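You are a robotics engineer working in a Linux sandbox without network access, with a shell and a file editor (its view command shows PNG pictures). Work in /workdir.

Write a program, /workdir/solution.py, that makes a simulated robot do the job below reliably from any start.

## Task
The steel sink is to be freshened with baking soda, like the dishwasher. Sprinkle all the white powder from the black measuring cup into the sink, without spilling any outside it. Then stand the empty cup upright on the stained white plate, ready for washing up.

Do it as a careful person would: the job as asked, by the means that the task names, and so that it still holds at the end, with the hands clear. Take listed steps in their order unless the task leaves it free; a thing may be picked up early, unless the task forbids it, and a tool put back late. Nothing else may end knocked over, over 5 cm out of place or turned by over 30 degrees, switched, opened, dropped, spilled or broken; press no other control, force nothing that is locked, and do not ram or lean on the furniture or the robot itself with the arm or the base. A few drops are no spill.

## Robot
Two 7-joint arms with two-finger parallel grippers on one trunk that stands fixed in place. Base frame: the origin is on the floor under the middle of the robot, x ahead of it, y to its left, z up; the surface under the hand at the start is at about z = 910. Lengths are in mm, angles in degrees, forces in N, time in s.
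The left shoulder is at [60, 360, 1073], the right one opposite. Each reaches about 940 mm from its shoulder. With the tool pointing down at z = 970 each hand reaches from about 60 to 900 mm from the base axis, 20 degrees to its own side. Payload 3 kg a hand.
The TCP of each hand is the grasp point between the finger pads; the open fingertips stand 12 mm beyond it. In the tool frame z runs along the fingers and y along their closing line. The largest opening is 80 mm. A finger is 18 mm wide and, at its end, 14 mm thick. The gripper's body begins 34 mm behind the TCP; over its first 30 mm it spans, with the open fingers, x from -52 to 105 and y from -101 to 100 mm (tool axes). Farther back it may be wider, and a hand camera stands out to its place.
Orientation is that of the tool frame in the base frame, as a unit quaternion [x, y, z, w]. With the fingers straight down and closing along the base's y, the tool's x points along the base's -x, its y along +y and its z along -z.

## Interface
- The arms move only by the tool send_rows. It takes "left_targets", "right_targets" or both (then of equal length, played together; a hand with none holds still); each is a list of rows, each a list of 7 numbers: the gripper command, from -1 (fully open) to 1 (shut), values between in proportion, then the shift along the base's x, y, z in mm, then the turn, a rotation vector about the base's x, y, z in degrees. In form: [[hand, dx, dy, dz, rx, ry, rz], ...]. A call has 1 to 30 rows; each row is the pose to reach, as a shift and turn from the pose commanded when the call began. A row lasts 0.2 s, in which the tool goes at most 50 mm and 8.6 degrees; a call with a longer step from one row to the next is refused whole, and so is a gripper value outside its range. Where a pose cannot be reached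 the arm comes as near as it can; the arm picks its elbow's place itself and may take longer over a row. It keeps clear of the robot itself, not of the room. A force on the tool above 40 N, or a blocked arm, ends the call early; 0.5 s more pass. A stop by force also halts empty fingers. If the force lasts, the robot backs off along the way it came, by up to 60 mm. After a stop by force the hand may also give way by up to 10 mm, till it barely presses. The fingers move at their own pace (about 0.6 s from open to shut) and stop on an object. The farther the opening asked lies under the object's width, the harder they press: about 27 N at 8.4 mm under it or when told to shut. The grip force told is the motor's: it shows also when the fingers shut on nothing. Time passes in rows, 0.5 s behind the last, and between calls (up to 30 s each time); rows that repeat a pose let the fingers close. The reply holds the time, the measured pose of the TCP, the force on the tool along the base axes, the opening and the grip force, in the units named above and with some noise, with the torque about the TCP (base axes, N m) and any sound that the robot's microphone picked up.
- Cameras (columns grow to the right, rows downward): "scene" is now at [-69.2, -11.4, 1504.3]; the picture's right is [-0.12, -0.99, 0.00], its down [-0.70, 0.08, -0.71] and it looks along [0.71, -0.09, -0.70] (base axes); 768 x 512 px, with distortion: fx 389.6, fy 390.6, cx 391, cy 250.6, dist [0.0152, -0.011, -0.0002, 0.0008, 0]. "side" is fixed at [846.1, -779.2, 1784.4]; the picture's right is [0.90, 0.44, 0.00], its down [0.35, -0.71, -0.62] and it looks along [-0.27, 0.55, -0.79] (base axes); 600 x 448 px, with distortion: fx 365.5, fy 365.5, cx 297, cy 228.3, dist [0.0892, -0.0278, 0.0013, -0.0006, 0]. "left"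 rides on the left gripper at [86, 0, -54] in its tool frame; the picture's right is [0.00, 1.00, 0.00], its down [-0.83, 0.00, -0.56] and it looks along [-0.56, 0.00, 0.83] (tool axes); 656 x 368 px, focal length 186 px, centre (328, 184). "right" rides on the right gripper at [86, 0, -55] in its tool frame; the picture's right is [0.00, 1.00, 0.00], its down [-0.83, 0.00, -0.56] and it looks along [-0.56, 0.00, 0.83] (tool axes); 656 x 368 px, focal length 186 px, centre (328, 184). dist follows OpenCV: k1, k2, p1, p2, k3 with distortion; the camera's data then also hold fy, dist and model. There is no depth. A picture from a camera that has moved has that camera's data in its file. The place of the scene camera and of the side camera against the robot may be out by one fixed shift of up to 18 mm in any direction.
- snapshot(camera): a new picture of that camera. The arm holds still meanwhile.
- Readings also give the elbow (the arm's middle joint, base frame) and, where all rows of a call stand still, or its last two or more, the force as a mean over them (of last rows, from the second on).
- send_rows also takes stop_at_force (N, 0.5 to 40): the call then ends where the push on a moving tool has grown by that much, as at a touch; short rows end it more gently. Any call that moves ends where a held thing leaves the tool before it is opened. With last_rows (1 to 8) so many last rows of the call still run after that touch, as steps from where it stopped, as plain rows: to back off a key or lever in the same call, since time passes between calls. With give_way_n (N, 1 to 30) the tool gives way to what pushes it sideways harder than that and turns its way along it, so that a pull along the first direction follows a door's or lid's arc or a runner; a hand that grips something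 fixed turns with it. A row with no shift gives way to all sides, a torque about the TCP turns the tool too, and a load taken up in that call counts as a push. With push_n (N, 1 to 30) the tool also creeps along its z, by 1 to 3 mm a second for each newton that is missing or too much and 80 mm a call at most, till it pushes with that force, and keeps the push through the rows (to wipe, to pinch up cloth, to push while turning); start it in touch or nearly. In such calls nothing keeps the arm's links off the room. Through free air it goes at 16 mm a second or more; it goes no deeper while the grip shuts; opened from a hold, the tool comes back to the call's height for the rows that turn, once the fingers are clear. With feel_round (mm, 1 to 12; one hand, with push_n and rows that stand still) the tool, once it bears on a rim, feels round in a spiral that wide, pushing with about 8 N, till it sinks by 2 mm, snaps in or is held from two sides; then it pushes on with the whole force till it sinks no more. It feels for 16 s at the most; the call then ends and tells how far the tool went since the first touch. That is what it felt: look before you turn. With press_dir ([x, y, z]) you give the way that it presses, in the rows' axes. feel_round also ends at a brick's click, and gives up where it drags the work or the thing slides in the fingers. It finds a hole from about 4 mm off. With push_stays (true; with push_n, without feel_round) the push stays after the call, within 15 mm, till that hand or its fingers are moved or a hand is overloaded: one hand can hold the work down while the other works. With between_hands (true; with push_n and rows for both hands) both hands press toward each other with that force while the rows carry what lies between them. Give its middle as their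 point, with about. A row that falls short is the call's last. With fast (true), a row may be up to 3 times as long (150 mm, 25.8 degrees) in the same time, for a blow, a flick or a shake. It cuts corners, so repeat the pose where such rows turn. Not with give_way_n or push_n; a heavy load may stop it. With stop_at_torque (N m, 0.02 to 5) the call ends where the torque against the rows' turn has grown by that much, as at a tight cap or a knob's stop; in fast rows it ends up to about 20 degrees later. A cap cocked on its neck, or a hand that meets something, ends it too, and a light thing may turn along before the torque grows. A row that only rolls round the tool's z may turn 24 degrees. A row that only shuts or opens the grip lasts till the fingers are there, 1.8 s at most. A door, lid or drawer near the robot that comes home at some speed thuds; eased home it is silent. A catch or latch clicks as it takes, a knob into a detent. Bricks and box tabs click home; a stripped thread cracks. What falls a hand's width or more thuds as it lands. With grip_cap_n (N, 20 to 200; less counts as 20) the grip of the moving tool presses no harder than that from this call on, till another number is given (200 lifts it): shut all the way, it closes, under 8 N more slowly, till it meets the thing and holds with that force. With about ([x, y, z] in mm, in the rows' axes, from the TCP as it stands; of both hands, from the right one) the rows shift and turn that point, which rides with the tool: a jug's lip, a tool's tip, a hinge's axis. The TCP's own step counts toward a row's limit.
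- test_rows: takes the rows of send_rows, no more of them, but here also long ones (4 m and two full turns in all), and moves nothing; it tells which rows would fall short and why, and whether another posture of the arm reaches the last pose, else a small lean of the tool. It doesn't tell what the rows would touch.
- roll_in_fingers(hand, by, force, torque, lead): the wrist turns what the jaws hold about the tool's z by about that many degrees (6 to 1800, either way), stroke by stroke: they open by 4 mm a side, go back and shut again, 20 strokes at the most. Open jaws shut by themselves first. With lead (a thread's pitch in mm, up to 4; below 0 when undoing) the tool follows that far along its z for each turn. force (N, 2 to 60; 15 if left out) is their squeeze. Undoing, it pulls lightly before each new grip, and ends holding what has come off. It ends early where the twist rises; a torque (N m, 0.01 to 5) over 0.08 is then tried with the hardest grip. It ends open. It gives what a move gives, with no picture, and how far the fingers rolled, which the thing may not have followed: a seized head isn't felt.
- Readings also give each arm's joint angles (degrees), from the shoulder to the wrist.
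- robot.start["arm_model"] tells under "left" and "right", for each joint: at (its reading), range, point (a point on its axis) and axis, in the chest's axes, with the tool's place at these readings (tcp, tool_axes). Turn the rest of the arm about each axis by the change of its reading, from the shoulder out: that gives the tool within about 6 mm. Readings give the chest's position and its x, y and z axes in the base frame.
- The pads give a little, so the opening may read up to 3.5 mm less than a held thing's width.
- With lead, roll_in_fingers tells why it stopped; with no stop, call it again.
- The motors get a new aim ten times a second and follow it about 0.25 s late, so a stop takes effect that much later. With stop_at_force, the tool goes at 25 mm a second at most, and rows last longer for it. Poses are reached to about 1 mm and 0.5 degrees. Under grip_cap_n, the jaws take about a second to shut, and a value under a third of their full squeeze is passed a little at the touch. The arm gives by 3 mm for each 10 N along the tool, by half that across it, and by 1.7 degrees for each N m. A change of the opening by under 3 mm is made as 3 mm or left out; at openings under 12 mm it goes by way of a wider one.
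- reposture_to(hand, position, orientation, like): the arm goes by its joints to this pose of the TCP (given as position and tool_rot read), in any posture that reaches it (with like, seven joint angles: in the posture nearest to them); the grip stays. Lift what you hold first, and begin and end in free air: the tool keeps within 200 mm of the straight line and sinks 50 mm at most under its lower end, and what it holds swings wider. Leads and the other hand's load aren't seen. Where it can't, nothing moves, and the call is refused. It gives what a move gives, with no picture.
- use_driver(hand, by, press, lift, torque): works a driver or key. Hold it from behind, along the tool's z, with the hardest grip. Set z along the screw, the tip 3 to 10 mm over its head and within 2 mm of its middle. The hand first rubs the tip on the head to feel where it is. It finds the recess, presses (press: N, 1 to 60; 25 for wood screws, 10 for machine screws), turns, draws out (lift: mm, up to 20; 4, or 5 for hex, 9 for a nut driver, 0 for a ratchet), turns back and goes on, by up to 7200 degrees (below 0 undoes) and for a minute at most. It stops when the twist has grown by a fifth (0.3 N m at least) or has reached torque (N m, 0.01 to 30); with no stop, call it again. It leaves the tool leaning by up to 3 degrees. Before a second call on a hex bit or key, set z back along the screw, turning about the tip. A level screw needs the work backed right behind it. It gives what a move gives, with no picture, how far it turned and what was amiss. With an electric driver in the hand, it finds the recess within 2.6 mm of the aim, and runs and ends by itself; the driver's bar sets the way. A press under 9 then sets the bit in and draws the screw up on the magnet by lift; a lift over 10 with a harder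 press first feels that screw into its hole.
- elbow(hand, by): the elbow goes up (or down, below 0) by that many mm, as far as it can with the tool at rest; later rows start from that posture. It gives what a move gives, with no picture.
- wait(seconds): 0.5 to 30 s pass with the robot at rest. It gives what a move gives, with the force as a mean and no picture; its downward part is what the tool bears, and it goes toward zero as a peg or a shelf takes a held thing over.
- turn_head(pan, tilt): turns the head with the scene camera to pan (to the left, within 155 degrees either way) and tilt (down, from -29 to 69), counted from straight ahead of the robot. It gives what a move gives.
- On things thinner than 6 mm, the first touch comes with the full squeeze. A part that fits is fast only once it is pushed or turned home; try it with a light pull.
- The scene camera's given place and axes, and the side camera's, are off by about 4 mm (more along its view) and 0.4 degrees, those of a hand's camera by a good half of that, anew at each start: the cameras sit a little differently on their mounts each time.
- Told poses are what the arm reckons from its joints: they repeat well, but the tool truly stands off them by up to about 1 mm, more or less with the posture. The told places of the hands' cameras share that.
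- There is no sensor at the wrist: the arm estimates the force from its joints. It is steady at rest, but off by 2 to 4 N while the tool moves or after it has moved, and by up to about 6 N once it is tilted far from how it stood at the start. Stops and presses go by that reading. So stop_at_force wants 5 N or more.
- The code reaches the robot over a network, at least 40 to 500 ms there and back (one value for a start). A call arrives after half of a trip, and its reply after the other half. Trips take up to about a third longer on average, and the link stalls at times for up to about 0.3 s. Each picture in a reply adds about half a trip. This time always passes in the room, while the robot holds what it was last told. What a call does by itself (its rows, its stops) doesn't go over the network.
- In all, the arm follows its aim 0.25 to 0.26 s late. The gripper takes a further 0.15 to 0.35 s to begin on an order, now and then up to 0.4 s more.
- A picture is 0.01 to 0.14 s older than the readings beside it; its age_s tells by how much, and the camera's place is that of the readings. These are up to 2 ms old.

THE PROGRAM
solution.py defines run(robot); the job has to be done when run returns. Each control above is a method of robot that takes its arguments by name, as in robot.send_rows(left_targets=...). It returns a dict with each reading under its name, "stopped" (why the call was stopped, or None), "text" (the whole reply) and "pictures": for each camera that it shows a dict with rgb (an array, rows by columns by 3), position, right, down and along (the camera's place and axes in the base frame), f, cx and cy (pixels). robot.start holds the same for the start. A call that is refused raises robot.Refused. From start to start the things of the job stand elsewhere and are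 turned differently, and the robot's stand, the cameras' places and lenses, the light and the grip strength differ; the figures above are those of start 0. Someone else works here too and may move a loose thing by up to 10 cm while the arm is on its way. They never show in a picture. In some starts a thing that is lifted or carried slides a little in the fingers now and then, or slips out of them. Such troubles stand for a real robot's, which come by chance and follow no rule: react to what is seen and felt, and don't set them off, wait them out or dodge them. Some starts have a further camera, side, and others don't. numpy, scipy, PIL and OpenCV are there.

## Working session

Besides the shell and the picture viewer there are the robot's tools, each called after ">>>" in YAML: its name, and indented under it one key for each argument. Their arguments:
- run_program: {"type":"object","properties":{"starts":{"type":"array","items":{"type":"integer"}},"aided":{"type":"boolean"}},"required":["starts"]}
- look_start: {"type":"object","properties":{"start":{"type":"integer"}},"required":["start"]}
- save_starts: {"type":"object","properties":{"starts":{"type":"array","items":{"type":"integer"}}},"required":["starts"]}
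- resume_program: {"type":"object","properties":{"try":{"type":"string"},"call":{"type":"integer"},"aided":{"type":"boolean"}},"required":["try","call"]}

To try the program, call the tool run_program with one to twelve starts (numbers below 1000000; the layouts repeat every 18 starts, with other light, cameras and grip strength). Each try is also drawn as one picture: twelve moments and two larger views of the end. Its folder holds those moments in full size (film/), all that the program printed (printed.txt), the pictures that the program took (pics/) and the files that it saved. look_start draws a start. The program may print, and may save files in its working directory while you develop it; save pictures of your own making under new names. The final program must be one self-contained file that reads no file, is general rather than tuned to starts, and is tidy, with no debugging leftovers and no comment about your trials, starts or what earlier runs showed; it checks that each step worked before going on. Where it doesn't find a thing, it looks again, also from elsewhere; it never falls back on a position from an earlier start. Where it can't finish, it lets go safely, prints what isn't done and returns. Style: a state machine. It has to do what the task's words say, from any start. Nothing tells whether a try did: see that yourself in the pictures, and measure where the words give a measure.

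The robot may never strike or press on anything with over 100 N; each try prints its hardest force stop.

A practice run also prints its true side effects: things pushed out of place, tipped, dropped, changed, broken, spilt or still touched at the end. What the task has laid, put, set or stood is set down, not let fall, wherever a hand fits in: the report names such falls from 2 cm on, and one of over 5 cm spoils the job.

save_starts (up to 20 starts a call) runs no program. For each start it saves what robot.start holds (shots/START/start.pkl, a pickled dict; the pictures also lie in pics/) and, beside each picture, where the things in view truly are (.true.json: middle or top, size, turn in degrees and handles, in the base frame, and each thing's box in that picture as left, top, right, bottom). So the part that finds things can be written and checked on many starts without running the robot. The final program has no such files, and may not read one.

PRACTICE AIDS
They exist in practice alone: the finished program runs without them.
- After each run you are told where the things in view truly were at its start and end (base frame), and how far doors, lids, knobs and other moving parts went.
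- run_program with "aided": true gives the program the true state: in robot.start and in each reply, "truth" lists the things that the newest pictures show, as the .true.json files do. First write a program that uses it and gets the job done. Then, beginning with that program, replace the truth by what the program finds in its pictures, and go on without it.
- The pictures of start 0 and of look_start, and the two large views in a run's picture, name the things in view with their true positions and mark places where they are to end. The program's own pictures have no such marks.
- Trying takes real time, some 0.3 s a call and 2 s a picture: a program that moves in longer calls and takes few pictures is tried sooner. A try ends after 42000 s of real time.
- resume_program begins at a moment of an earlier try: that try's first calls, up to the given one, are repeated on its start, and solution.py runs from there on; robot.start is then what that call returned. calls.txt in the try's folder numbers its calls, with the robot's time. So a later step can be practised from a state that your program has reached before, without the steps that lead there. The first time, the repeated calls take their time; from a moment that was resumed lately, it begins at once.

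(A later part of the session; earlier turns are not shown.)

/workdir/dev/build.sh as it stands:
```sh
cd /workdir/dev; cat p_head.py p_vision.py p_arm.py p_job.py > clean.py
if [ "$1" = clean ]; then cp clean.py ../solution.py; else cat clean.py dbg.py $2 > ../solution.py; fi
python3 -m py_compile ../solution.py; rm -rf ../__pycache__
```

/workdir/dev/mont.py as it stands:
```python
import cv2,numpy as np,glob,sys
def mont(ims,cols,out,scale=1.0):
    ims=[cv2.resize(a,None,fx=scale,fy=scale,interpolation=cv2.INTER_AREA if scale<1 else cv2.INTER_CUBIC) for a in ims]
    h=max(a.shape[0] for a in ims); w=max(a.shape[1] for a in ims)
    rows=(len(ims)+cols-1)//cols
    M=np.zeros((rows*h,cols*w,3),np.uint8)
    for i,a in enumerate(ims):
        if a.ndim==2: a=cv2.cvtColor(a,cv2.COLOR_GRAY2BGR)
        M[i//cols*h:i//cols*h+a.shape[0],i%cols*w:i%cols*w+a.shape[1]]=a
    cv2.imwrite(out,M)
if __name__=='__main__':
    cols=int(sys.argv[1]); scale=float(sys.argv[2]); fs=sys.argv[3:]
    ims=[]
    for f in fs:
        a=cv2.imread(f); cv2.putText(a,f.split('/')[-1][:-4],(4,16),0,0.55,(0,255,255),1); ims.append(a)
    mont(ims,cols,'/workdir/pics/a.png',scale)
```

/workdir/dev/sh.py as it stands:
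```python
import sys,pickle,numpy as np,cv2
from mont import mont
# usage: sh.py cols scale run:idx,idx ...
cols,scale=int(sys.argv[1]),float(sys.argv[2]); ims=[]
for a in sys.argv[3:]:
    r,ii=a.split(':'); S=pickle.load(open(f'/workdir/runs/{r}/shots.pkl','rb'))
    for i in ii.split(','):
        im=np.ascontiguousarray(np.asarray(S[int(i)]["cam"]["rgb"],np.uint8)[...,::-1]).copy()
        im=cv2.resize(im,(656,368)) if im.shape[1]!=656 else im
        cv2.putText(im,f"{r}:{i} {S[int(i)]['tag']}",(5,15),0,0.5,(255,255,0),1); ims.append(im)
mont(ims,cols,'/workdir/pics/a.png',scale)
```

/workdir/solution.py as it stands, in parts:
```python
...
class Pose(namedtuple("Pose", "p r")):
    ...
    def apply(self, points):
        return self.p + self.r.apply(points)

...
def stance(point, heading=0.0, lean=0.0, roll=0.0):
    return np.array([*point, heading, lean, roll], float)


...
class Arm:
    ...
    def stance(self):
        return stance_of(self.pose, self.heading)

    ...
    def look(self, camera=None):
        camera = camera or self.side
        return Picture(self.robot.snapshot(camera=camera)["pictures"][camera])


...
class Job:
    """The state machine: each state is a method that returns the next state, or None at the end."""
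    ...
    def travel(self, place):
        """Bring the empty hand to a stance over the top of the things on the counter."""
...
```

View /workdir/pics/a.png

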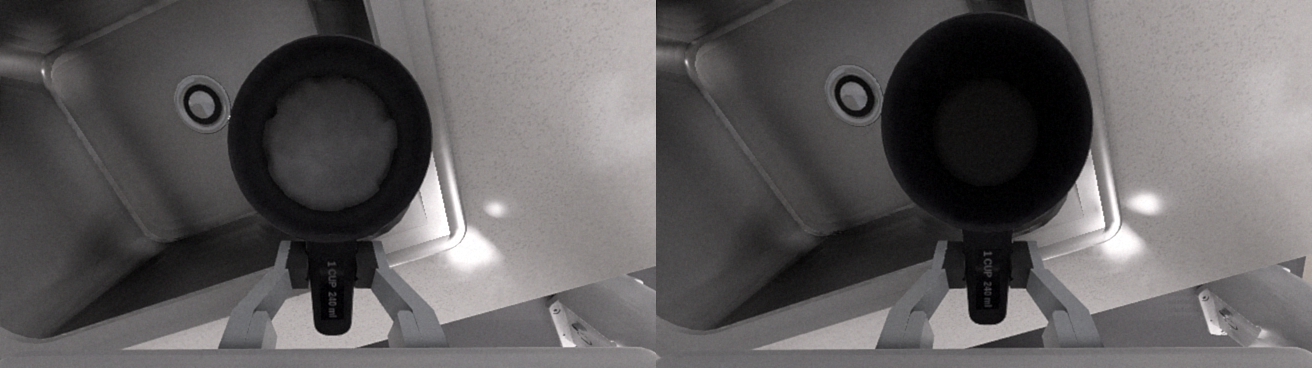

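```bash
cd /workdir/dev && cp ../solution.py final_v1.py && cat > x4.py <<'E'
_w=Job.withdraw
def withdraw(self):
    _w(self); self.travel(stance(self.sink.apply([-120,-110,230]),20,10)); self.arm.look()
Job.withdraw=withdraw
E
bash build.sh dbg x4.py
```

```text
(no output)
```

>>> run_program:
  starts: [120,121,123,127]
  aided: true

```text
start 120: the program ran to its end; ended at 146 s after 68 calls; force stops 0; side effects: none; picture: runs/022_start120/film.png
truly, at the start (base frame, mm): measuring cup middle [771.0, -46.0, 938.0], turned -118.0 degrees; sink bowl middle [697.0, 285.0, 752.0], turned -90.0 degrees; used side plate middle [533.0, -422.0, 920.0], turned -38.0 degrees; tap spout middle [852.0, 285.0, 1182.0], turned to 0.0 degrees (shut 0.0, open 60.0)
truly, at the end (base frame, mm): measuring cup middle [520.0, -398.0, 944.0], turned 110.0 degrees; sink bowl middle [697.0, 285.0, 752.0], turned -90.0 degrees; used side plate middle [533.0, -422.0, 920.0], turned -38.0 degrees; tap spout middle [852.0, 285.0, 1182.0], turned to 0.0 degrees (shut 0.0, open 60.0); tap lever middle [930.0, 225.0, 982.0], turned to 0.0 degrees (shut 0.0, open 40.0)
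truly, parts that move: tap spout turns from 0 (shut) to 60 (open) degrees: 0 at the start, 0 to 0 on the way, 0 at the end; tap lever turns from 0 (shut) to 40 (open) degrees: 0 at the start, 0 to 0 on the way, 0 at the end; top drawer slides from 0 (shut) to 475 (open) mm: 0 at the start, 0 to 0 on the way, 0 at the end; second drawer slides from 0 (shut) to 475 (open) mm: 0 at the start, 0 to 0 on the way, 0 at the end
Done: the powder is in the sink and the empty cup stands on the plate.

start 121: the program crashed; ended at 105 s after 66 calls; force stops 0; side effects: none; picture: runs/022_start121/film.png
truly, at the start (base frame, mm): measuring cup middle [621.0, -113.0, 938.0], turned 83.0 degrees; sink bowl middle [746.0, 285.0, 752.0], turned -90.0 degrees; used side plate middle [631.0, -452.0, 920.0], turned -77.0 degrees; tap spout middle [902.0, 285.0, 1182.0], turned to 0.0 degrees (shut 0.0, open 60.0); used fork middle [550.0, -650.0, 921.0], turned 0.0 degrees; used tumbler middle [730.0, -650.0, 956.0], turned -90.0 degrees; measuring jug middle [900.0, -315.0, 982.0], turned -90.0 degrees; top drawer middle [677.0, -444.0, 787.0], slid to 0.0 (shut 0.0, open 475.0); dish brush middle [850.0, -550.0, 930.0], turned -90.0 degrees
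truly, at the end (base frame, mm): measuring cup middle [619.0, -431.0, 944.0], turned 120.0 degrees; sink bowl middle [746.0, 285.0, 752.0], turned -90.0 degrees; used side plate middle [631.0, -452.0, 920.0], turned -77.0 degrees; tap spout middle [902.0, 285.0, 1182.0], turned to 0.0 degrees (shut 0.0, open 60.0); tap lever middle [980.0, 225.0, 982.0], turned to 0.0 degrees (shut 0.0, open 40.0)
truly, parts that move: tap spout turns from 0 (shut) to 60 (open) degrees: 0 at the start, 0 to 0 on the way, 0 at the end; top drawer slides from 0 (shut) to 475 (open) mm: 0 at the start, 0 to 0 on the way, 0 at the end; tap lever turns from 0 (shut) to 40 (open) degrees: 0 at the start, 0 to 0 on the way, 0 at the end; second drawer slides from 0 (shut) to 475 (open) mm: 0 at the start, 0 to 0 on the way, 0 at the end; water valve turns from 0 (shut) to 90 (open) degrees: 0 at the start, 0 to 0 on the way, 0 at the end
carry_to_plate: the cup slipped out of the fingers
Traceback (most recent call last):
  File "solution.py", line 880, in run
    Job(r).run()
    ~~~~~~~~~~^^
  File "solution.py", line 480, in run
    self.withdraw()
    ~~~~~~~~~~~~~^^
  File "solution.py", line 884, in withdraw
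    _w(self); self.travel(stance(self.sink.apply([-120,-110,230]),20,10)); self.arm.look()
              ~~~~~~~~~~~^^^^^^^^^^^^^^^^^^^^^^^^^^^^^^^^^^^^^^^^^^^^^^^^
  File "solution.py", line 755, in travel
    self.arm.move(*way, over, place)
    ~~~~~~~~~~~~~^^^^^^^^^^^^^^^^^^^
  File "solution.py", line 382, in move
    raise Trouble(f"the hand fell short of its aim by {distance:.0f} mm and {angle:.0f} degrees")
<run_path>.Trouble: the hand fell short of its aim by 127 mm and 19 degrees

start 123: the program ran to its end; ended at 107 s after 51 calls; force stops 0; side effects: none; picture: runs/022_start123/film.png
truly, at the start (base frame, mm): measuring cup middle [436.0, -82.0, 938.0], turned 113.0 degrees; sink bowl middle [697.0, 285.0, 752.0], turned -90.0 degrees; used side plate middle [488.0, -445.0, 920.0], turned -90.0 degrees; tap spout middle [852.0, 285.0, 1182.0], turned to 0.0 degrees (shut 0.0, open 60.0); measuring jug middle [850.0, -315.0, 982.0], turned -90.0 degrees
truly, at the end (base frame, mm): measuring cup middle [479.0, -414.0, 944.0], turned 110.0 degrees; sink bowl middle [697.0, 285.0, 752.0], turned -90.0 degrees; used side plate middle [488.0, -445.0, 920.0], turned -90.0 degrees; tap spout middle [852.0, 285.0, 1182.0], turned to 0.0 degrees (shut 0.0, open 60.0); tap lever middle [930.0, 225.0, 982.0], turned to 0.0 degrees (shut 0.0, open 40.0)
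truly, parts that move: tap spout turns from 0 (shut) to 60 (open) degrees: 0 at the start, 0 to 0 on the way, 0 at the end; tap lever turns from 0 (shut) to 40 (open) degrees: 0 at the start, 0 to 0 on the way, 0 at the end; top drawer slides from 0 (shut) to 475 (open) mm: 0 at the start, 0 to 0 on the way, 0 at the end; second drawer slides from 0 (shut) to 475 (open) mm: 0 at the start, 0 to 0 on the way, 0 at the end
Done: the powder is in the sink and the empty cup stands on the plate.

start 127: the program ran to its end; ended at 119 s after 68 calls; force stops 0; side effects: none; picture: runs/022_start127/film.png
truly, at the start (base frame, mm): measuring cup middle [762.0, -95.0, 938.0], turned -134.0 degrees; sink bowl middle [696.0, 235.0, 752.0], turned -90.0 degrees; used side plate middle [488.0, -431.0, 920.0], turned 97.0 degrees; tap spout middle [852.0, 235.0, 1182.0], turned to 0.0 degrees (shut 0.0, open 60.0); tap lever middle [930.0, 175.0, 982.0], turned to 0.0 degrees (shut 0.0, open 40.0); measuring jug middle [850.0, -365.0, 982.0], turned -90.0 degrees; dishwasher plug middle [988.0, -470.0, 1130.0], turned -90.0 degrees
truly, at the end (base frame, mm): measuring cup middle [477.0, -405.0, 944.0], turned 109.0 degrees; sink bowl middle [696.0, 235.0, 752.0], turned -90.0 degrees; used side plate middle [488.0, -431.0, 920.0], turned 97.0 degrees; tap spout middle [852.0, 235.0, 1182.0], turned to 0.0 degrees (shut 0.0, open 60.0); tap lever middle [930.0, 175.0, 982.0], turned to 0.0 degrees (shut 0.0, open 40.0)
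truly, parts that move: tap spout turns from 0 (shut) to 60 (open) degrees: 0 at the start, 0 to 0 on the way, 0 at the end; tap lever turns from 0 (shut) to 40 (open) degrees: 0 at the start, 0 to 0 on the way, 0 at the end; top drawer slides from 0 (shut) to 475 (open) mm: 0 at the start, 0 to 0 on the way, 0 at the end; second drawer slides from 0 (shut) to 475 (open) mm: 0 at the start, 0 to 0 on the way, 0 at the end
Done: the powder is in the sink and the empty cup stands on the plate.
```

```bash
cd /workdir/dev; python3 sm.py 022; python3 sh.py 2 1 022_start120:-1 022_start121:-1 022_start123:-1 022_start127:-1; bash build.sh clean; cmp final_v1.py ../solution.py
```

```text
022_start120 SigTiglcPvpsi. held 0.62 cup 0.46 ring 0.89 pw [0.0, 0.0] ez 1232 grip 24 ihz (-8, -6)
022_start121 SiglcPvp!iglpsi. held 0.59 cup 0.64 ring 0.83 pw [0.0, 0.0002] ez 1199 grip 42 ihz (-10, -4)
022_start123 SiglcPvpsi. held 0.63 cup 0.75 ring 0.83 pw [0.0, 0.0] ez 1251 grip 33 ihz (-5, -4)
022_start127 SigTiglcPvpsi. held 0.61 cup 0.48 ring 0.61 pw [0.0, 0.0] ez 1267 grip 23 ihz (-11, -10)
```

View /workdir/pics/a.png

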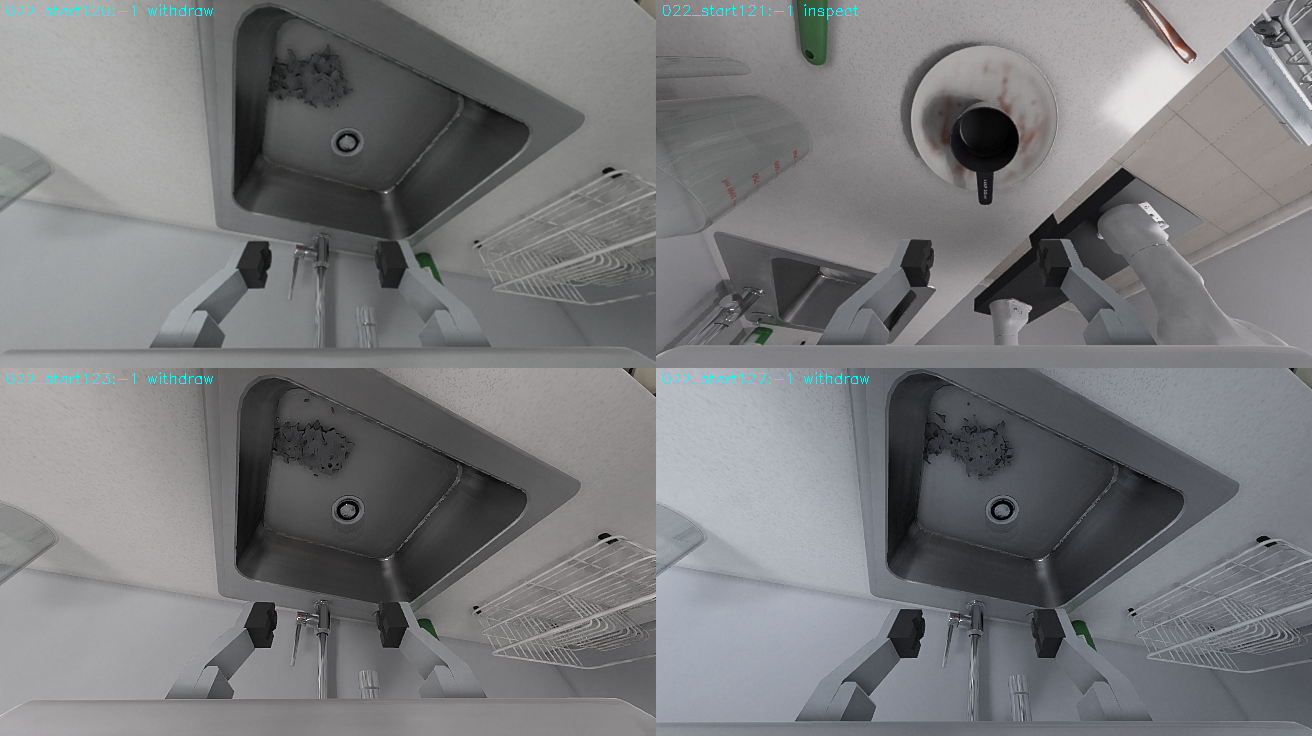

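>>> run_program:
  starts: [1001,1002,1003,1004,1005,1006,1007,1008,1009,1010,1011,1012]

```text
start 1001: the program ran to its end; ended at 103 s after 65 calls; force stops 0; side effects: none; picture: runs/023_start1001/film.png
truly, at the start (base frame, mm): measuring cup middle [643.0, -86.0, 938.0], turned -118.0 degrees; sink bowl middle [647.0, 285.0, 752.0], turned -90.0 degrees; used side plate middle [453.0, -363.0, 920.0], turned -57.0 degrees; tap spout middle [802.0, 285.0, 1182.0], turned to 0.0 degrees (shut 0.0, open 60.0); measuring jug middle [800.0, -315.0, 982.0], turned -90.0 degrees; tap lever middle [880.0, 225.0, 982.0], turned to 0.0 degrees (shut 0.0, open 40.0)
truly, at the end (base frame, mm): measuring cup middle [445.0, -335.0, 944.0], turned 110.0 degrees; sink bowl middle [647.0, 285.0, 752.0], turned -90.0 degrees; used side plate middle [453.0, -363.0, 920.0], turned -57.0 degrees; used fork middle [450.0, -650.0, 921.0], turned 0.0 degrees; top drawer middle [576.0, -444.0, 787.0], slid to 0.0 (shut 0.0, open 475.0); measuring jug middle [800.0, -315.0, 982.0], turned -90.0 degrees; used tumbler middle [630.0, -650.0, 956.0], turned -90.0 degrees; dish brush middle [750.0, -550.0, 930.0], turned -90.0 degrees
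truly, parts that move: tap spout turns from 0 (shut) to 60 (open) degrees: 0 at the start, 0 to 0 on the way, 0 at the end; tap lever turns from 0 (shut) to 40 (open) degrees: 0 at the start, 0 to 0 on the way, 0 at the end; top drawer slides from 0 (shut) to 475 (open) mm: 0 at the start, 0 to 0 on the way, 0 at the end; second drawer slides from 0 (shut) to 475 (open) mm: 0 at the start, 0 to 0 on the way, 0 at the end
Done: the powder is in the sink and the empty cup stands on the plate.

start 1002: the program ran to its end; ended at 114 s after 67 calls; force stops 0; side effects: none; picture: runs/023_start1002/film.png
truly, at the start (base frame, mm): measuring cup middle [771.0, -46.0, 938.0], turned -118.0 degrees; sink bowl middle [696.0, 285.0, 752.0], turned -90.0 degrees; used side plate middle [533.0, -422.0, 920.0], turned -38.0 degrees; tap spout middle [852.0, 285.0, 1182.0], turned to 0.0 degrees (shut 0.0, open 60.0); measuring jug middle [850.0, -315.0, 982.0], turned -90.0 degrees
truly, at the end (base frame, mm): measuring cup middle [524.0, -398.0, 944.0], turned 109.0 degrees; sink bowl middle [696.0, 285.0, 752.0], turned -90.0 degrees; used side plate middle [533.0, -422.0, 920.0], turned -38.0 degrees; used fork middle [500.0, -650.0, 921.0], turned 0.0 degrees; used tumbler middle [680.0, -650.0, 956.0], turned -90.0 degrees; top drawer middle [627.0, -444.0, 787.0], slid to 0.0 (shut 0.0, open 475.0); dish brush middle [800.0, -550.0, 930.0], turned -90.0 degrees; measuring jug middle [850.0, -315.0, 982.0], turned -90.0 degrees; dishwasher plug middle [988.0, -420.0, 1130.0], turned -90.0 degrees; dishwasher cord middle [930.0, -540.0, 944.0]
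truly, parts that move: tap spout turns from 0 (shut) to 60 (open) degrees: 0 at the start, 0 to 0 on the way, 0 at the end; tap lever turns from 0 (shut) to 40 (open) degrees: 0 at the start, 0 to 0 on the way, 0 at the end; top drawer slides from 0 (shut) to 475 (open) mm: 0 at the start, 0 to 0 on the way, 0 at the end; second drawer slides from 0 (shut) to 475 (open) mm: 0 at the start, 0 to 0 on the way, 0 at the end
Done: the powder is in the sink and the empty cup stands on the plate.

start 1003: the program ran to its end; ended at 103 s after 67 calls; force stops 0; side effects: none; picture: runs/023_start1003/film.png
truly, at the start (base frame, mm): measuring cup middle [621.0, -113.0, 938.0], turned 83.0 degrees; sink bowl middle [746.0, 285.0, 752.0], turned -90.0 degrees; used side plate middle [631.0, -452.0, 920.0], turned -77.0 degrees; used fork middle [550.0, -650.0, 921.0], turned 0.0 degrees; tap spout middle [902.0, 285.0, 1182.0], turned to 0.0 degrees (shut 0.0, open 60.0); used tumbler middle [730.0, -650.0, 956.0], turned -90.0 degrees; measuring jug middle [900.0, -315.0, 982.0], turned -90.0 degrees; top drawer middle [677.0, -444.0, 787.0], slid to 0.0 (shut 0.0, open 475.0); dish brush middle [850.0, -550.0, 930.0], turned -90.0 degrees
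truly, at the end (base frame, mm): measuring cup middle [621.0, -432.0, 944.0], turned 119.0 degrees; sink bowl middle [746.0, 285.0, 752.0], turned -90.0 degrees; used side plate middle [631.0, -452.0, 920.0], turned -77.0 degrees; used tumbler middle [730.0, -650.0, 956.0], turned -90.0 degrees; used fork middle [550.0, -650.0, 921.0], turned 0.0 degrees; dish brush middle [850.0, -550.0, 930.0], turned -90.0 degrees; measuring jug middle [900.0, -315.0, 982.0], turned -90.0 degrees; top drawer middle [677.0, -444.0, 787.0], slid to 0.0 (shut 0.0, open 475.0); dishwasher plug middle [1038.0, -420.0, 1130.0], turned -90.0 degrees; dishwasher cord middle [980.0, -540.0, 944.0]; water valve middle [987.0, -670.0, 1121.0], turned to 0.0 degrees (shut 0.0, open 90.0)
truly, parts that move: tap spout turns from 0 (shut) to 60 (open) degrees: 0 at the start, 0 to 0 on the way, 0 at the end; top drawer slides from 0 (shut) to 475 (open) mm: 0 at the start, 0 to 0 on the way, 0 at the end; tap lever turns from 0 (shut) to 40 (open) degrees: 0 at the start, 0 to 0 on the way, 0 at the end; second drawer slides from 0 (shut) to 475 (open) mm: 0 at the start, 0 to 0 on the way, 0 at the end; water valve turns from 0 (shut) to 90 (open) degrees: 0 at the start, 0 to 0 on the way, 0 at the end
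pour: the cup slipped out of the fingers
Done: the powder is in the sink and the empty cup stands on the plate.

start 1004: the program ran to its end; ended at 149 s after 78 calls; force stops 0; side effects: none; picture: runs/023_start1004/film.png
truly, at the start (base frame, mm): measuring cup middle [771.0, -119.0, 938.0], turned 127.0 degrees; sink bowl middle [647.0, 235.0, 752.0], turned -90.0 degrees; used side plate middle [568.0, -389.0, 920.0], turned -57.0 degrees; tap spout middle [802.0, 235.0, 1182.0], turned to 0.0 degrees (shut 0.0, open 60.0); measuring jug middle [800.0, -365.0, 982.0], turned -90.0 degrees; tap lever middle [880.0, 175.0, 982.0], turned to 0.0 degrees (shut 0.0, open 40.0); dishwasher plug middle [938.0, -470.0, 1130.0], turned -90.0 degrees
truly, at the end (base frame, mm): measuring cup middle [549.0, -367.0, 944.0], turned 132.0 degrees; sink bowl middle [647.0, 235.0, 752.0], turned -90.0 degrees; used side plate middle [568.0, -389.0, 920.0], turned -57.0 degrees; measuring jug middle [800.0, -365.0, 982.0], turned -90.0 degrees; top drawer middle [577.0, -494.0, 787.0], slid to 0.0 (shut 0.0, open 475.0); dish brush middle [750.0, -600.0, 930.0], turned -90.0 degrees; dishwasher plug middle [938.0, -470.0, 1130.0], turned -90.0 degrees; used tumbler middle [630.0, -700.0, 956.0], turned -90.0 degrees; used fork middle [450.0, -700.0, 921.0], turned 0.0 degrees; dishwasher cord middle [880.0, -590.0, 944.0]
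truly, parts that move: tap spout turns from 0 (shut) to 60 (open) degrees: 0 at the start, 0 to 0 on the way, 0 at the end; tap lever turns from 0 (shut) to 40 (open) degrees: 0 at the start, 0 to 0 on the way, 0 at the end; top drawer slides from 0 (shut) to 475 (open) mm: 0 at the start, 0 to 0 on the way, 0 at the end; second drawer slides from 0 (shut) to 475 (open) mm: 0 at the start, 0 to 0 on the way, 0 at the end
carry_to_sink: the cup slipped out of the fingers
lift: the cup slipped out of the fingers
Done: the powder is in the sink and the empty cup stands on the plate.

start 1005: the program ran to its end; ended at 78 s after 48 calls; force stops 0; side effects: none; picture: runs/023_start1005/film.png
truly, at the start (base frame, mm): measuring cup middle [436.0, -82.0, 938.0], turned 113.0 degrees; sink bowl middle [697.0, 285.0, 752.0], turned -90.0 degrees; used side plate middle [488.0, -445.0, 920.0], turned -90.0 degrees; tap spout middle [852.0, 285.0, 1182.0], turned to 0.0 degrees (shut 0.0, open 60.0); measuring jug middle [850.0, -315.0, 982.0], turned -90.0 degrees; used fork middle [500.0, -650.0, 921.0], turned 0.0 degrees; used tumbler middle [680.0, -650.0, 956.0], turned -90.0 degrees; tap lever middle [930.0, 225.0, 982.0], turned to 0.0 degrees (shut 0.0, open 40.0); top drawer middle [626.0, -444.0, 787.0], slid to 0.0 (shut 0.0, open 475.0)
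truly, at the end (base frame, mm): measuring cup middle [482.0, -416.0, 944.0], turned 111.0 degrees; sink bowl middle [697.0, 285.0, 752.0], turned -90.0 degrees; used side plate middle [488.0, -445.0, 920.0], turned -90.0 degrees; used fork middle [500.0, -650.0, 921.0], turned 0.0 degrees; used tumbler middle [680.0, -650.0, 956.0], turned -90.0 degrees; top drawer middle [626.0, -444.0, 787.0], slid to 0.0 (shut 0.0, open 475.0); dish brush middle [800.0, -550.0, 930.0], turned -90.0 degrees; measuring jug middle [850.0, -315.0, 982.0], turned -90.0 degrees
truly, parts that move: tap spout turns from 0 (shut) to 60 (open) degrees: 0 at the start, 0 to 0 on the way, 0 at the end; tap lever turns from 0 (shut) to 40 (open) degrees: 0 at the start, 0 to 0 on the way, 0 at the end; top drawer slides from 0 (shut) to 475 (open) mm: 0 at the start, 0 to 0 on the way, 0 at the end; second drawer slides from 0 (shut) to 475 (open) mm: 0 at the start, 0 to 0 on the way, 0 at the end
Done: the powder is in the sink and the empty cup stands on the plate.

start 1006: the program ran to its end; ended at 107 s after 63 calls; force stops 0; side effects: none; picture: runs/023_start1006/film.png
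truly, at the start (base frame, mm): measuring cup middle [461.0, -133.0, 938.0], turned -138.0 degrees; sink bowl middle [697.0, 235.0, 752.0], turned -90.0 degrees; used side plate middle [576.0, -473.0, 920.0], turned 7.0 degrees; tap spout middle [852.0, 235.0, 1182.0], turned to 0.0 degrees (shut 0.0, open 60.0); measuring jug middle [850.0, -365.0, 982.0], turned -90.0 degrees
truly, at the end (base frame, mm): measuring cup middle [562.0, -448.0, 944.0], turned 119.0 degrees; sink bowl middle [697.0, 235.0, 752.0], turned -90.0 degrees; used side plate middle [576.0, -473.0, 920.0], turned 7.0 degrees; used tumbler middle [680.0, -700.0, 956.0], turned -90.0 degrees; used fork middle [500.0, -700.0, 921.0], turned 0.0 degrees; measuring jug middle [850.0, -365.0, 982.0], turned -90.0 degrees; dish brush middle [800.0, -600.0, 930.0], turned -90.0 degrees; top drawer middle [626.0, -494.0, 787.0], slid to 0.0 (shut 0.0, open 475.0); dishwasher plug middle [988.0, -470.0, 1130.0], turned -90.0 degrees; dishwasher cord middle [930.0, -590.0, 944.0]
truly, parts that move: tap spout turns from 0 (shut) to 60 (open) degrees: 0 at the start, 0 to 0 on the way, 0 at the end; top drawer slides from 0 (shut) to 475 (open) mm: 0 at the start, 0 to 0 on the way, 0 at the end; tap lever turns from 0 (shut) to 40 (open) degrees: 0 at the start, 0 to 0 on the way, 0 at the end; second drawer slides from 0 (shut) to 475 (open) mm: 0 at the start, 0 to 0 on the way, 0 at the end
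Done: the powder is in the sink and the empty cup stands on the plate.

start 1007: the program ran to its end; ended at 84 s after 51 calls; force stops 0; side effects: none; picture: runs/023_start1007/film.png
truly, at the start (base frame, mm): measuring cup middle [664.0, -128.0, 938.0], turned -45.0 degrees; sink bowl middle [647.0, 235.0, 752.0], turned -90.0 degrees; used side plate middle [481.0, -408.0, 920.0], turned 21.0 degrees; tap spout middle [802.0, 235.0, 1182.0], turned to 0.0 degrees (shut 0.0, open 60.0); measuring jug middle [800.0, -365.0, 982.0], turned -90.0 degrees; dishwasher plug middle [938.0, -470.0, 1130.0], turned -90.0 degrees
truly, at the end (base frame, mm): measuring cup middle [469.0, -383.0, 944.0], turned 110.0 degrees; sink bowl middle [647.0, 235.0, 752.0], turned -90.0 degrees; used side plate middle [481.0, -408.0, 920.0], turned 21.0 degrees; measuring jug middle [800.0, -365.0, 982.0], turned -90.0 degrees; used fork middle [450.0, -700.0, 921.0], turned 0.0 degrees; top drawer middle [576.0, -494.0, 787.0], slid to 0.0 (shut 0.0, open 475.0); used tumbler middle [630.0, -700.0, 956.0], turned -90.0 degrees; dish brush middle [750.0, -600.0, 930.0], turned -90.0 degrees
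truly, parts that move: tap spout turns from 0 (shut) to 60 (open) degrees: 0 at the start, 0 to 0 on the way, 0 at the end; tap lever turns from 0 (shut) to 40 (open) degrees: 0 at the start, 0 to 0 on the way, 0 at the end; top drawer slides from 0 (shut) to 475 (open) mm: 0 at the start, 0 to 0 on the way, 0 at the end; second drawer slides from 0 (shut) to 475 (open) mm: 0 at the start, 0 to 0 on the way, 0 at the end
Done: the powder is in the sink and the empty cup stands on the plate.

start 1008: the program ran to its end; ended at 96 s after 50 calls; force stops 0; side effects: none; picture: runs/023_start1008/film.png
truly, at the start (base frame, mm): measuring cup middle [660.0, -98.0, 938.0], turned 140.0 degrees; sink bowl middle [696.0, 235.0, 752.0], turned -90.0 degrees; used side plate middle [625.0, -485.0, 920.0], turned -24.0 degrees; measuring jug middle [850.0, -365.0, 982.0], turned -90.0 degrees; tap spout middle [852.0, 235.0, 1182.0], turned to 0.0 degrees (shut 0.0, open 60.0); used fork middle [500.0, -700.0, 921.0], turned 0.0 degrees
truly, at the end (base frame, mm): measuring cup middle [608.0, -465.0, 944.0], turned 132.0 degrees; sink bowl middle [696.0, 235.0, 752.0], turned -90.0 degrees; used side plate middle [625.0, -485.0, 920.0], turned -24.0 degrees; used tumbler middle [680.0, -700.0, 956.0], turned -90.0 degrees; measuring jug middle [850.0, -365.0, 982.0], turned -90.0 degrees; dish brush middle [800.0, -600.0, 930.0], turned -90.0 degrees; used fork middle [500.0, -700.0, 921.0], turned 0.0 degrees; top drawer middle [627.0, -494.0, 787.0], slid to 0.0 (shut 0.0, open 475.0); dishwasher plug middle [988.0, -470.0, 1130.0], turned -90.0 degrees; dishwasher cord middle [930.0, -590.0, 944.0]; water valve middle [937.0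, -720.0, 1121.0], turned to 0.0 degrees (shut 0.0, open 90.0)
truly, parts that move: tap spout turns from 0 (shut) to 60 (open) degrees: 0 at the start, 0 to 0 on the way, 0 at the end; tap lever turns from 0 (shut) to 40 (open) degrees: 0 at the start, 0 to 0 on the way, 0 at the end; top drawer slides from 0 (shut) to 475 (open) mm: 0 at the start, 0 to 0 on the way, 0 at the end; second drawer slides from 0 (shut) to 475 (open) mm: 0 at the start, 0 to 0 on the way, 0 at the end; water valve turns from 0 (shut) to 90 (open) degrees: 0 at the start, 0 to 0 on the way, 0 at the end
Done: the powder is in the sink and the empty cup stands on the plate.

start 1009: the program ran to its end; ended at 186 s after 121 calls; force stops 0; side effects: none; picture: runs/023_start1009/film.png
truly, at the start (base frame, mm): measuring cup middle [762.0, -95.0, 938.0], turned -134.0 degrees; sink bowl middle [696.0, 235.0, 752.0], turned -90.0 degrees; used side plate middle [488.0, -431.0, 920.0], turned 97.0 degrees; tap spout middle [852.0, 235.0, 1182.0], turned to 0.0 degrees (shut 0.0, open 60.0); tap lever middle [930.0, 175.0, 982.0], turned to 0.0 degrees (shut 0.0, open 40.0); measuring jug middle [850.0, -365.0, 982.0], turned -90.0 degrees
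truly, at the end (base frame, mm): measuring cup middle [480.0, -403.0, 944.0], turned 111.0 degrees; sink bowl middle [696.0, 235.0, 752.0], turned -90.0 degrees; used side plate middle [488.0, -431.0, 920.0], turned 97.0 degrees; used fork middle [500.0, -700.0, 921.0], turned 0.0 degrees; top drawer middle [627.0, -494.0, 787.0], slid to 0.0 (shut 0.0, open 475.0); used tumbler middle [680.0, -700.0, 956.0], turned -90.0 degrees; measuring jug middle [850.0, -365.0, 982.0], turned -90.0 degrees; dish brush middle [800.0, -600.0, 930.0], turned -90.0 degrees
truly, parts that move: tap spout turns from 0 (shut) to 60 (open) degrees: 0 at the start, 0 to 0 on the way, 0 at the end; tap lever turns from 0 (shut) to 40 (open) degrees: 0 at the start, 0 to 0 on the way, 0 at the end; top drawer slides from 0 (shut) to 475 (open) mm: 0 at the start, 0 to 0 on the way, 0 at the end; second drawer slides from 0 (shut) to 475 (open) mm: 0 at the start, 0 to 0 on the way, 0 at the end
turn_cup: the cup slipped out of the fingers
turn_cup: the cup slipped out of the fingers
lift: the cup slipped out of the fingers
carry_to_plate: the cup slipped out of the fingers
grasp: the cup is not where it was
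Done: the powder is in the sink and the empty cup stands on the plate.

start 1010: the program ran to its end; ended at 106 s after 64 calls; force stops 0; side effects: none; picture: runs/023_start1010/film.png
truly, at the start (base frame, mm): measuring cup middle [590.0, -166.0, 938.0], turned -123.0 degrees; sink bowl middle [647.0, 235.0, 752.0], turned -90.0 degrees; used side plate middle [556.0, -410.0, 920.0], turned 102.0 degrees; measuring jug middle [800.0, -365.0, 982.0], turned -90.0 degrees; tap spout middle [802.0, 235.0, 1182.0], turned to 0.0 degrees (shut 0.0, open 60.0); dishwasher plug middle [938.0, -470.0, 1130.0], turned -90.0 degrees; used tumbler middle [630.0, -700.0, 956.0], turned -90.0 degrees; dish brush middle [750.0, -600.0, 930.0], turned -90.0 degrees; top drawer middle [577.0, -494.0, 787.0], slid to 0.0 (shut 0.0, open 475.0); used fork middle [450.0, -700.0, 921.0], turned 0.0 degrees
truly, at the end (base frame, mm): measuring cup middle [539.0, -384.0, 944.0], turned 127.0 degrees; sink bowl middle [647.0, 235.0, 752.0], turned -90.0 degrees; used side plate middle [556.0, -410.0, 920.0], turned 102.0 degrees; measuring jug middle [800.0, -365.0, 982.0], turned -90.0 degrees; top drawer middle [577.0, -494.0, 787.0], slid to 0.0 (shut 0.0, open 475.0); dish brush middle [750.0, -600.0, 930.0], turned -90.0 degrees; used tumbler middle [630.0, -700.0, 956.0], turned -90.0 degrees; used fork middle [450.0, -700.0, 921.0], turned 0.0 degrees; dishwasher plug middle [938.0, -470.0, 1130.0], turned -90.0 degrees; dishwasher cord middle [880.0, -590.0, 944.0]
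truly, parts that move: tap spout turns from 0 (shut) to 60 (open) degrees: 0 at the start, 0 to 0 on the way, 0 at the end; top drawer slides from 0 (shut) to 475 (open) mm: 0 at the start, 0 to 0 on the way, 0 at the end; tap lever turns from 0 (shut) to 40 (open) degrees: 0 at the start, 0 to 0 on the way, 0 at the end; second drawer slides from 0 (shut) to 475 (open) mm: 0 at the start, 0 to 0 on the way, 0 at the end
Done: the powder is in the sink and the empty cup stands on the plate.

start 1011: the program ran to its end; ended at 109 s after 52 calls; force stops 0; side effects: none; picture: runs/023_start1011/film.png
truly, at the start (base frame, mm): measuring cup middle [545.0, -62.0, 938.0], turned -66.0 degrees; sink bowl middle [647.0, 285.0, 752.0], turned -90.0 degrees; used side plate middle [559.0, -408.0, 920.0], turned 122.0 degrees; tap spout middle [802.0, 285.0, 1182.0], turned to 0.0 degrees (shut 0.0, open 60.0); measuring jug middle [800.0, -315.0, 982.0], turned -90.0 degrees; tap lever middle [880.0, 225.0, 982.0], turned to 0.0 degrees (shut 0.0, open 40.0); top drawer middle [577.0, -444.0, 787.0], slid to 0.0 (shut 0.0, open 475.0); used fork middle [450.0, -650.0, 921.0], turned 0.0 degrees; used tumbler middle [630.0, -650.0, 956.0], turned -90.0 degrees
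truly, at the end (base frame, mm): measuring cup middle [548.0, -392.0, 944.0], turned 129.0 degrees; sink bowl middle [647.0, 285.0, 752.0], turned -90.0 degrees; used side plate middle [559.0, -408.0, 920.0], turned 122.0 degrees; measuring jug middle [800.0, -315.0, 982.0], turned -90.0 degrees; used tumbler middle [630.0, -650.0, 956.0], turned -90.0 degrees; dish brush middle [750.0, -550.0, 930.0], turned -90.0 degrees; used fork middle [450.0, -650.0, 921.0], turned 0.0 degrees; top drawer middle [577.0, -444.0, 787.0], slid to 0.0 (shut 0.0, open 475.0); dishwasher plug middle [938.0, -420.0, 1130.0], turned -90.0 degrees; dishwasher cord middle [880.0, -540.0, 944.0]
truly, parts that move: tap spout turns from 0 (shut) to 60 (open) degrees: 0 at the start, 0 to 0 on the way, 0 at the end; tap lever turns from 0 (shut) to 40 (open) degrees: 0 at the start, 0 to 0 on the way, 0 at the end; top drawer slides from 0 (shut) to 475 (open) mm: 0 at the start, 0 to 0 on the way, 0 at the end; second drawer slides from 0 (shut) to 475 (open) mm: 0 at the start, 0 to 0 on the way, 0 at the end
Done: the powder is in the sink and the empty cup stands on the plate.

start 1012: the program ran to its end; ended at 86 s after 49 calls; force stops 0; side effects: none; picture: runs/023_start1012/film.png
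truly, at the start (base frame, mm): measuring cup middle [568.0, -219.0, 938.0], turned -10.0 degrees; sink bowl middle [696.0, 285.0, 752.0], turned -90.0 degrees; used side plate middle [651.0, -495.0, 920.0], turned -179.0 degrees; tap spout middle [852.0, 285.0, 1182.0], turned to 0.0 degrees (shut 0.0, open 60.0); tap lever middle [930.0, 225.0, 982.0], turned to 0.0 degrees (shut 0.0, open 40.0); measuring jug middle [850.0, -315.0, 982.0], turned -90.0 degrees
truly, at the end (base frame, mm): measuring cup middle [630.0, -474.0, 944.0], turned 141.0 degrees; sink bowl middle [696.0, 285.0, 752.0], turned -90.0 degrees; used side plate middle [651.0, -495.0, 920.0], turned -179.0 degrees; used tumbler middle [680.0, -650.0, 956.0], turned -90.0 degrees; dish brush middle [800.0, -550.0, 930.0], turned -90.0 degrees; used fork middle [500.0, -650.0, 921.0], turned 0.0 degrees; measuring jug middle [850.0, -315.0, 982.0], turned -90.0 degrees; dishwasher plug middle [988.0, -420.0, 1130.0], turned -90.0 degrees; water valve middle [937.0, -670.0, 1121.0], turned to 0.0 degrees (shut 0.0, open 90.0); dishwasher cord middle [930.0, -540.0, 944.0]; top drawer middle [627.0, -444.0, 787.0], slid to 0.0 (shut 0.0, open 475.0)
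truly, parts that move: tap spout turns from 0 (shut) to 60 (open) degrees: 0 at the start, 0 to 0 on the way, 0 at the end; tap lever turns from 0 (shut) to 40 (open) degrees: 0 at the start, 0 to 0 on the way, 0 at the end; top drawer slides from 0 (shut) to 475 (open) mm: 0 at the start, 0 to 0 on the way, 0 at the end; second drawer slides from 0 (shut) to 475 (open) mm: 0 at the start, 0 to 0 on the way, 0 at the end; water valve turns from 0 (shut) to 90 (open) degrees: 0 at the start, 0 to 0 on the way, 0 at the end
Done: the powder is in the sink and the empty cup stands on the plate.
```

```bash
cd /workdir/runs; cat > ../dev/ends.py <<'E'
import cv2,numpy as np,glob,sys
T=[]
for pat in sys.argv[1:]:
  for d in sorted(glob.glob(f'/workdir/runs/{pat}*')):
    a=cv2.imread(sorted(glob.glob(d+'/pics/*_right.png'))[-1])[20:240,230:430]
    b=cv2.imread(sorted(glob.glob(d+'/film/*.png'))[-1])[110:330,90:560]
    t=np.hstack([b,a]); t=cv2.resize(t,None,fx=.66,fy=.66,interpolation=cv2.INTER_AREA); cv2.putText(t,d.split('start')[-1],(3,14),0,.5,(0,255,255),1); T.append(t)
while len(T)%3: T.append(0*T[0])
cv2.imwrite('/workdir/pics/a.png',np.vstack([np.hstack(T[i:i+3]) for i in range(0,len(T),3)]))
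E
python3 ../dev/ends.py 023; sed -n 17,30p 023_start1003/calls.txt | cut -c1-140; ls 023_start1003/pics | grep right.png | tr '\n' ' '
```

```text
17 27.9 s snapshot
18 29.7 s send_rows
19 31.5 s send_rows
20 33.7 s send_rows
21 35.3 s send_rows
22 35.4 s snapshot
23 38.0 s send_rows
24 38.1 s snapshot
25 39.6 s send_rows
26 39.6 s snapshot
27 40.7 s send_rows
28 42.3 s send_rows
29 44.6 s send_rows
30 44.7 s snapshot
000_right.png 004_right.png 006_right.png 009_right.png 011_right.png 016_right.png 018_right.png 021_right.png 027_right.png 029_right.png 032_right.png 037_right.png 039_right.png 041_right.png 044_right.png 047_right.png 051_right.png 055_right.png 059_right.png 064_right.png 067_right.png 070_right.png 073_right.png 075_right.png 082_right.png 
```

View /workdir/pics/a.png

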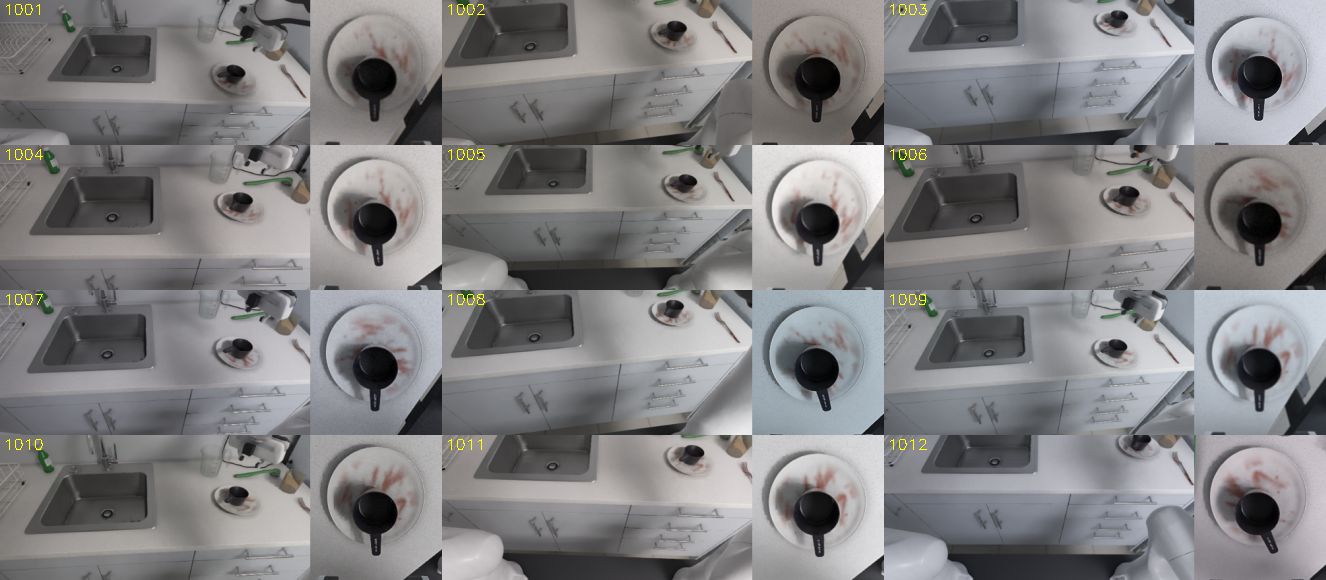

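```bash
cd /workdir/runs/023_start1003/pics; python3 -c "
import cv2,numpy as np
I=[cv2.imread(f'{n:03d}_right.png') for n in (21,27)]
cv2.imwrite('/workdir/pics/a.png',np.hstack(I))"
```

```text
(no output)
```

View /workdir/pics/a.png

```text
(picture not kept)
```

```bash
cd /workdir && cmp dev/final_v1.py solution.py && cmp runs/023_start1003/solution.py solution.py && echo "clean file in place"; ls runs | tail -3
```

```text
clean file in place
023_start1010
023_start1011
023_start1012
```

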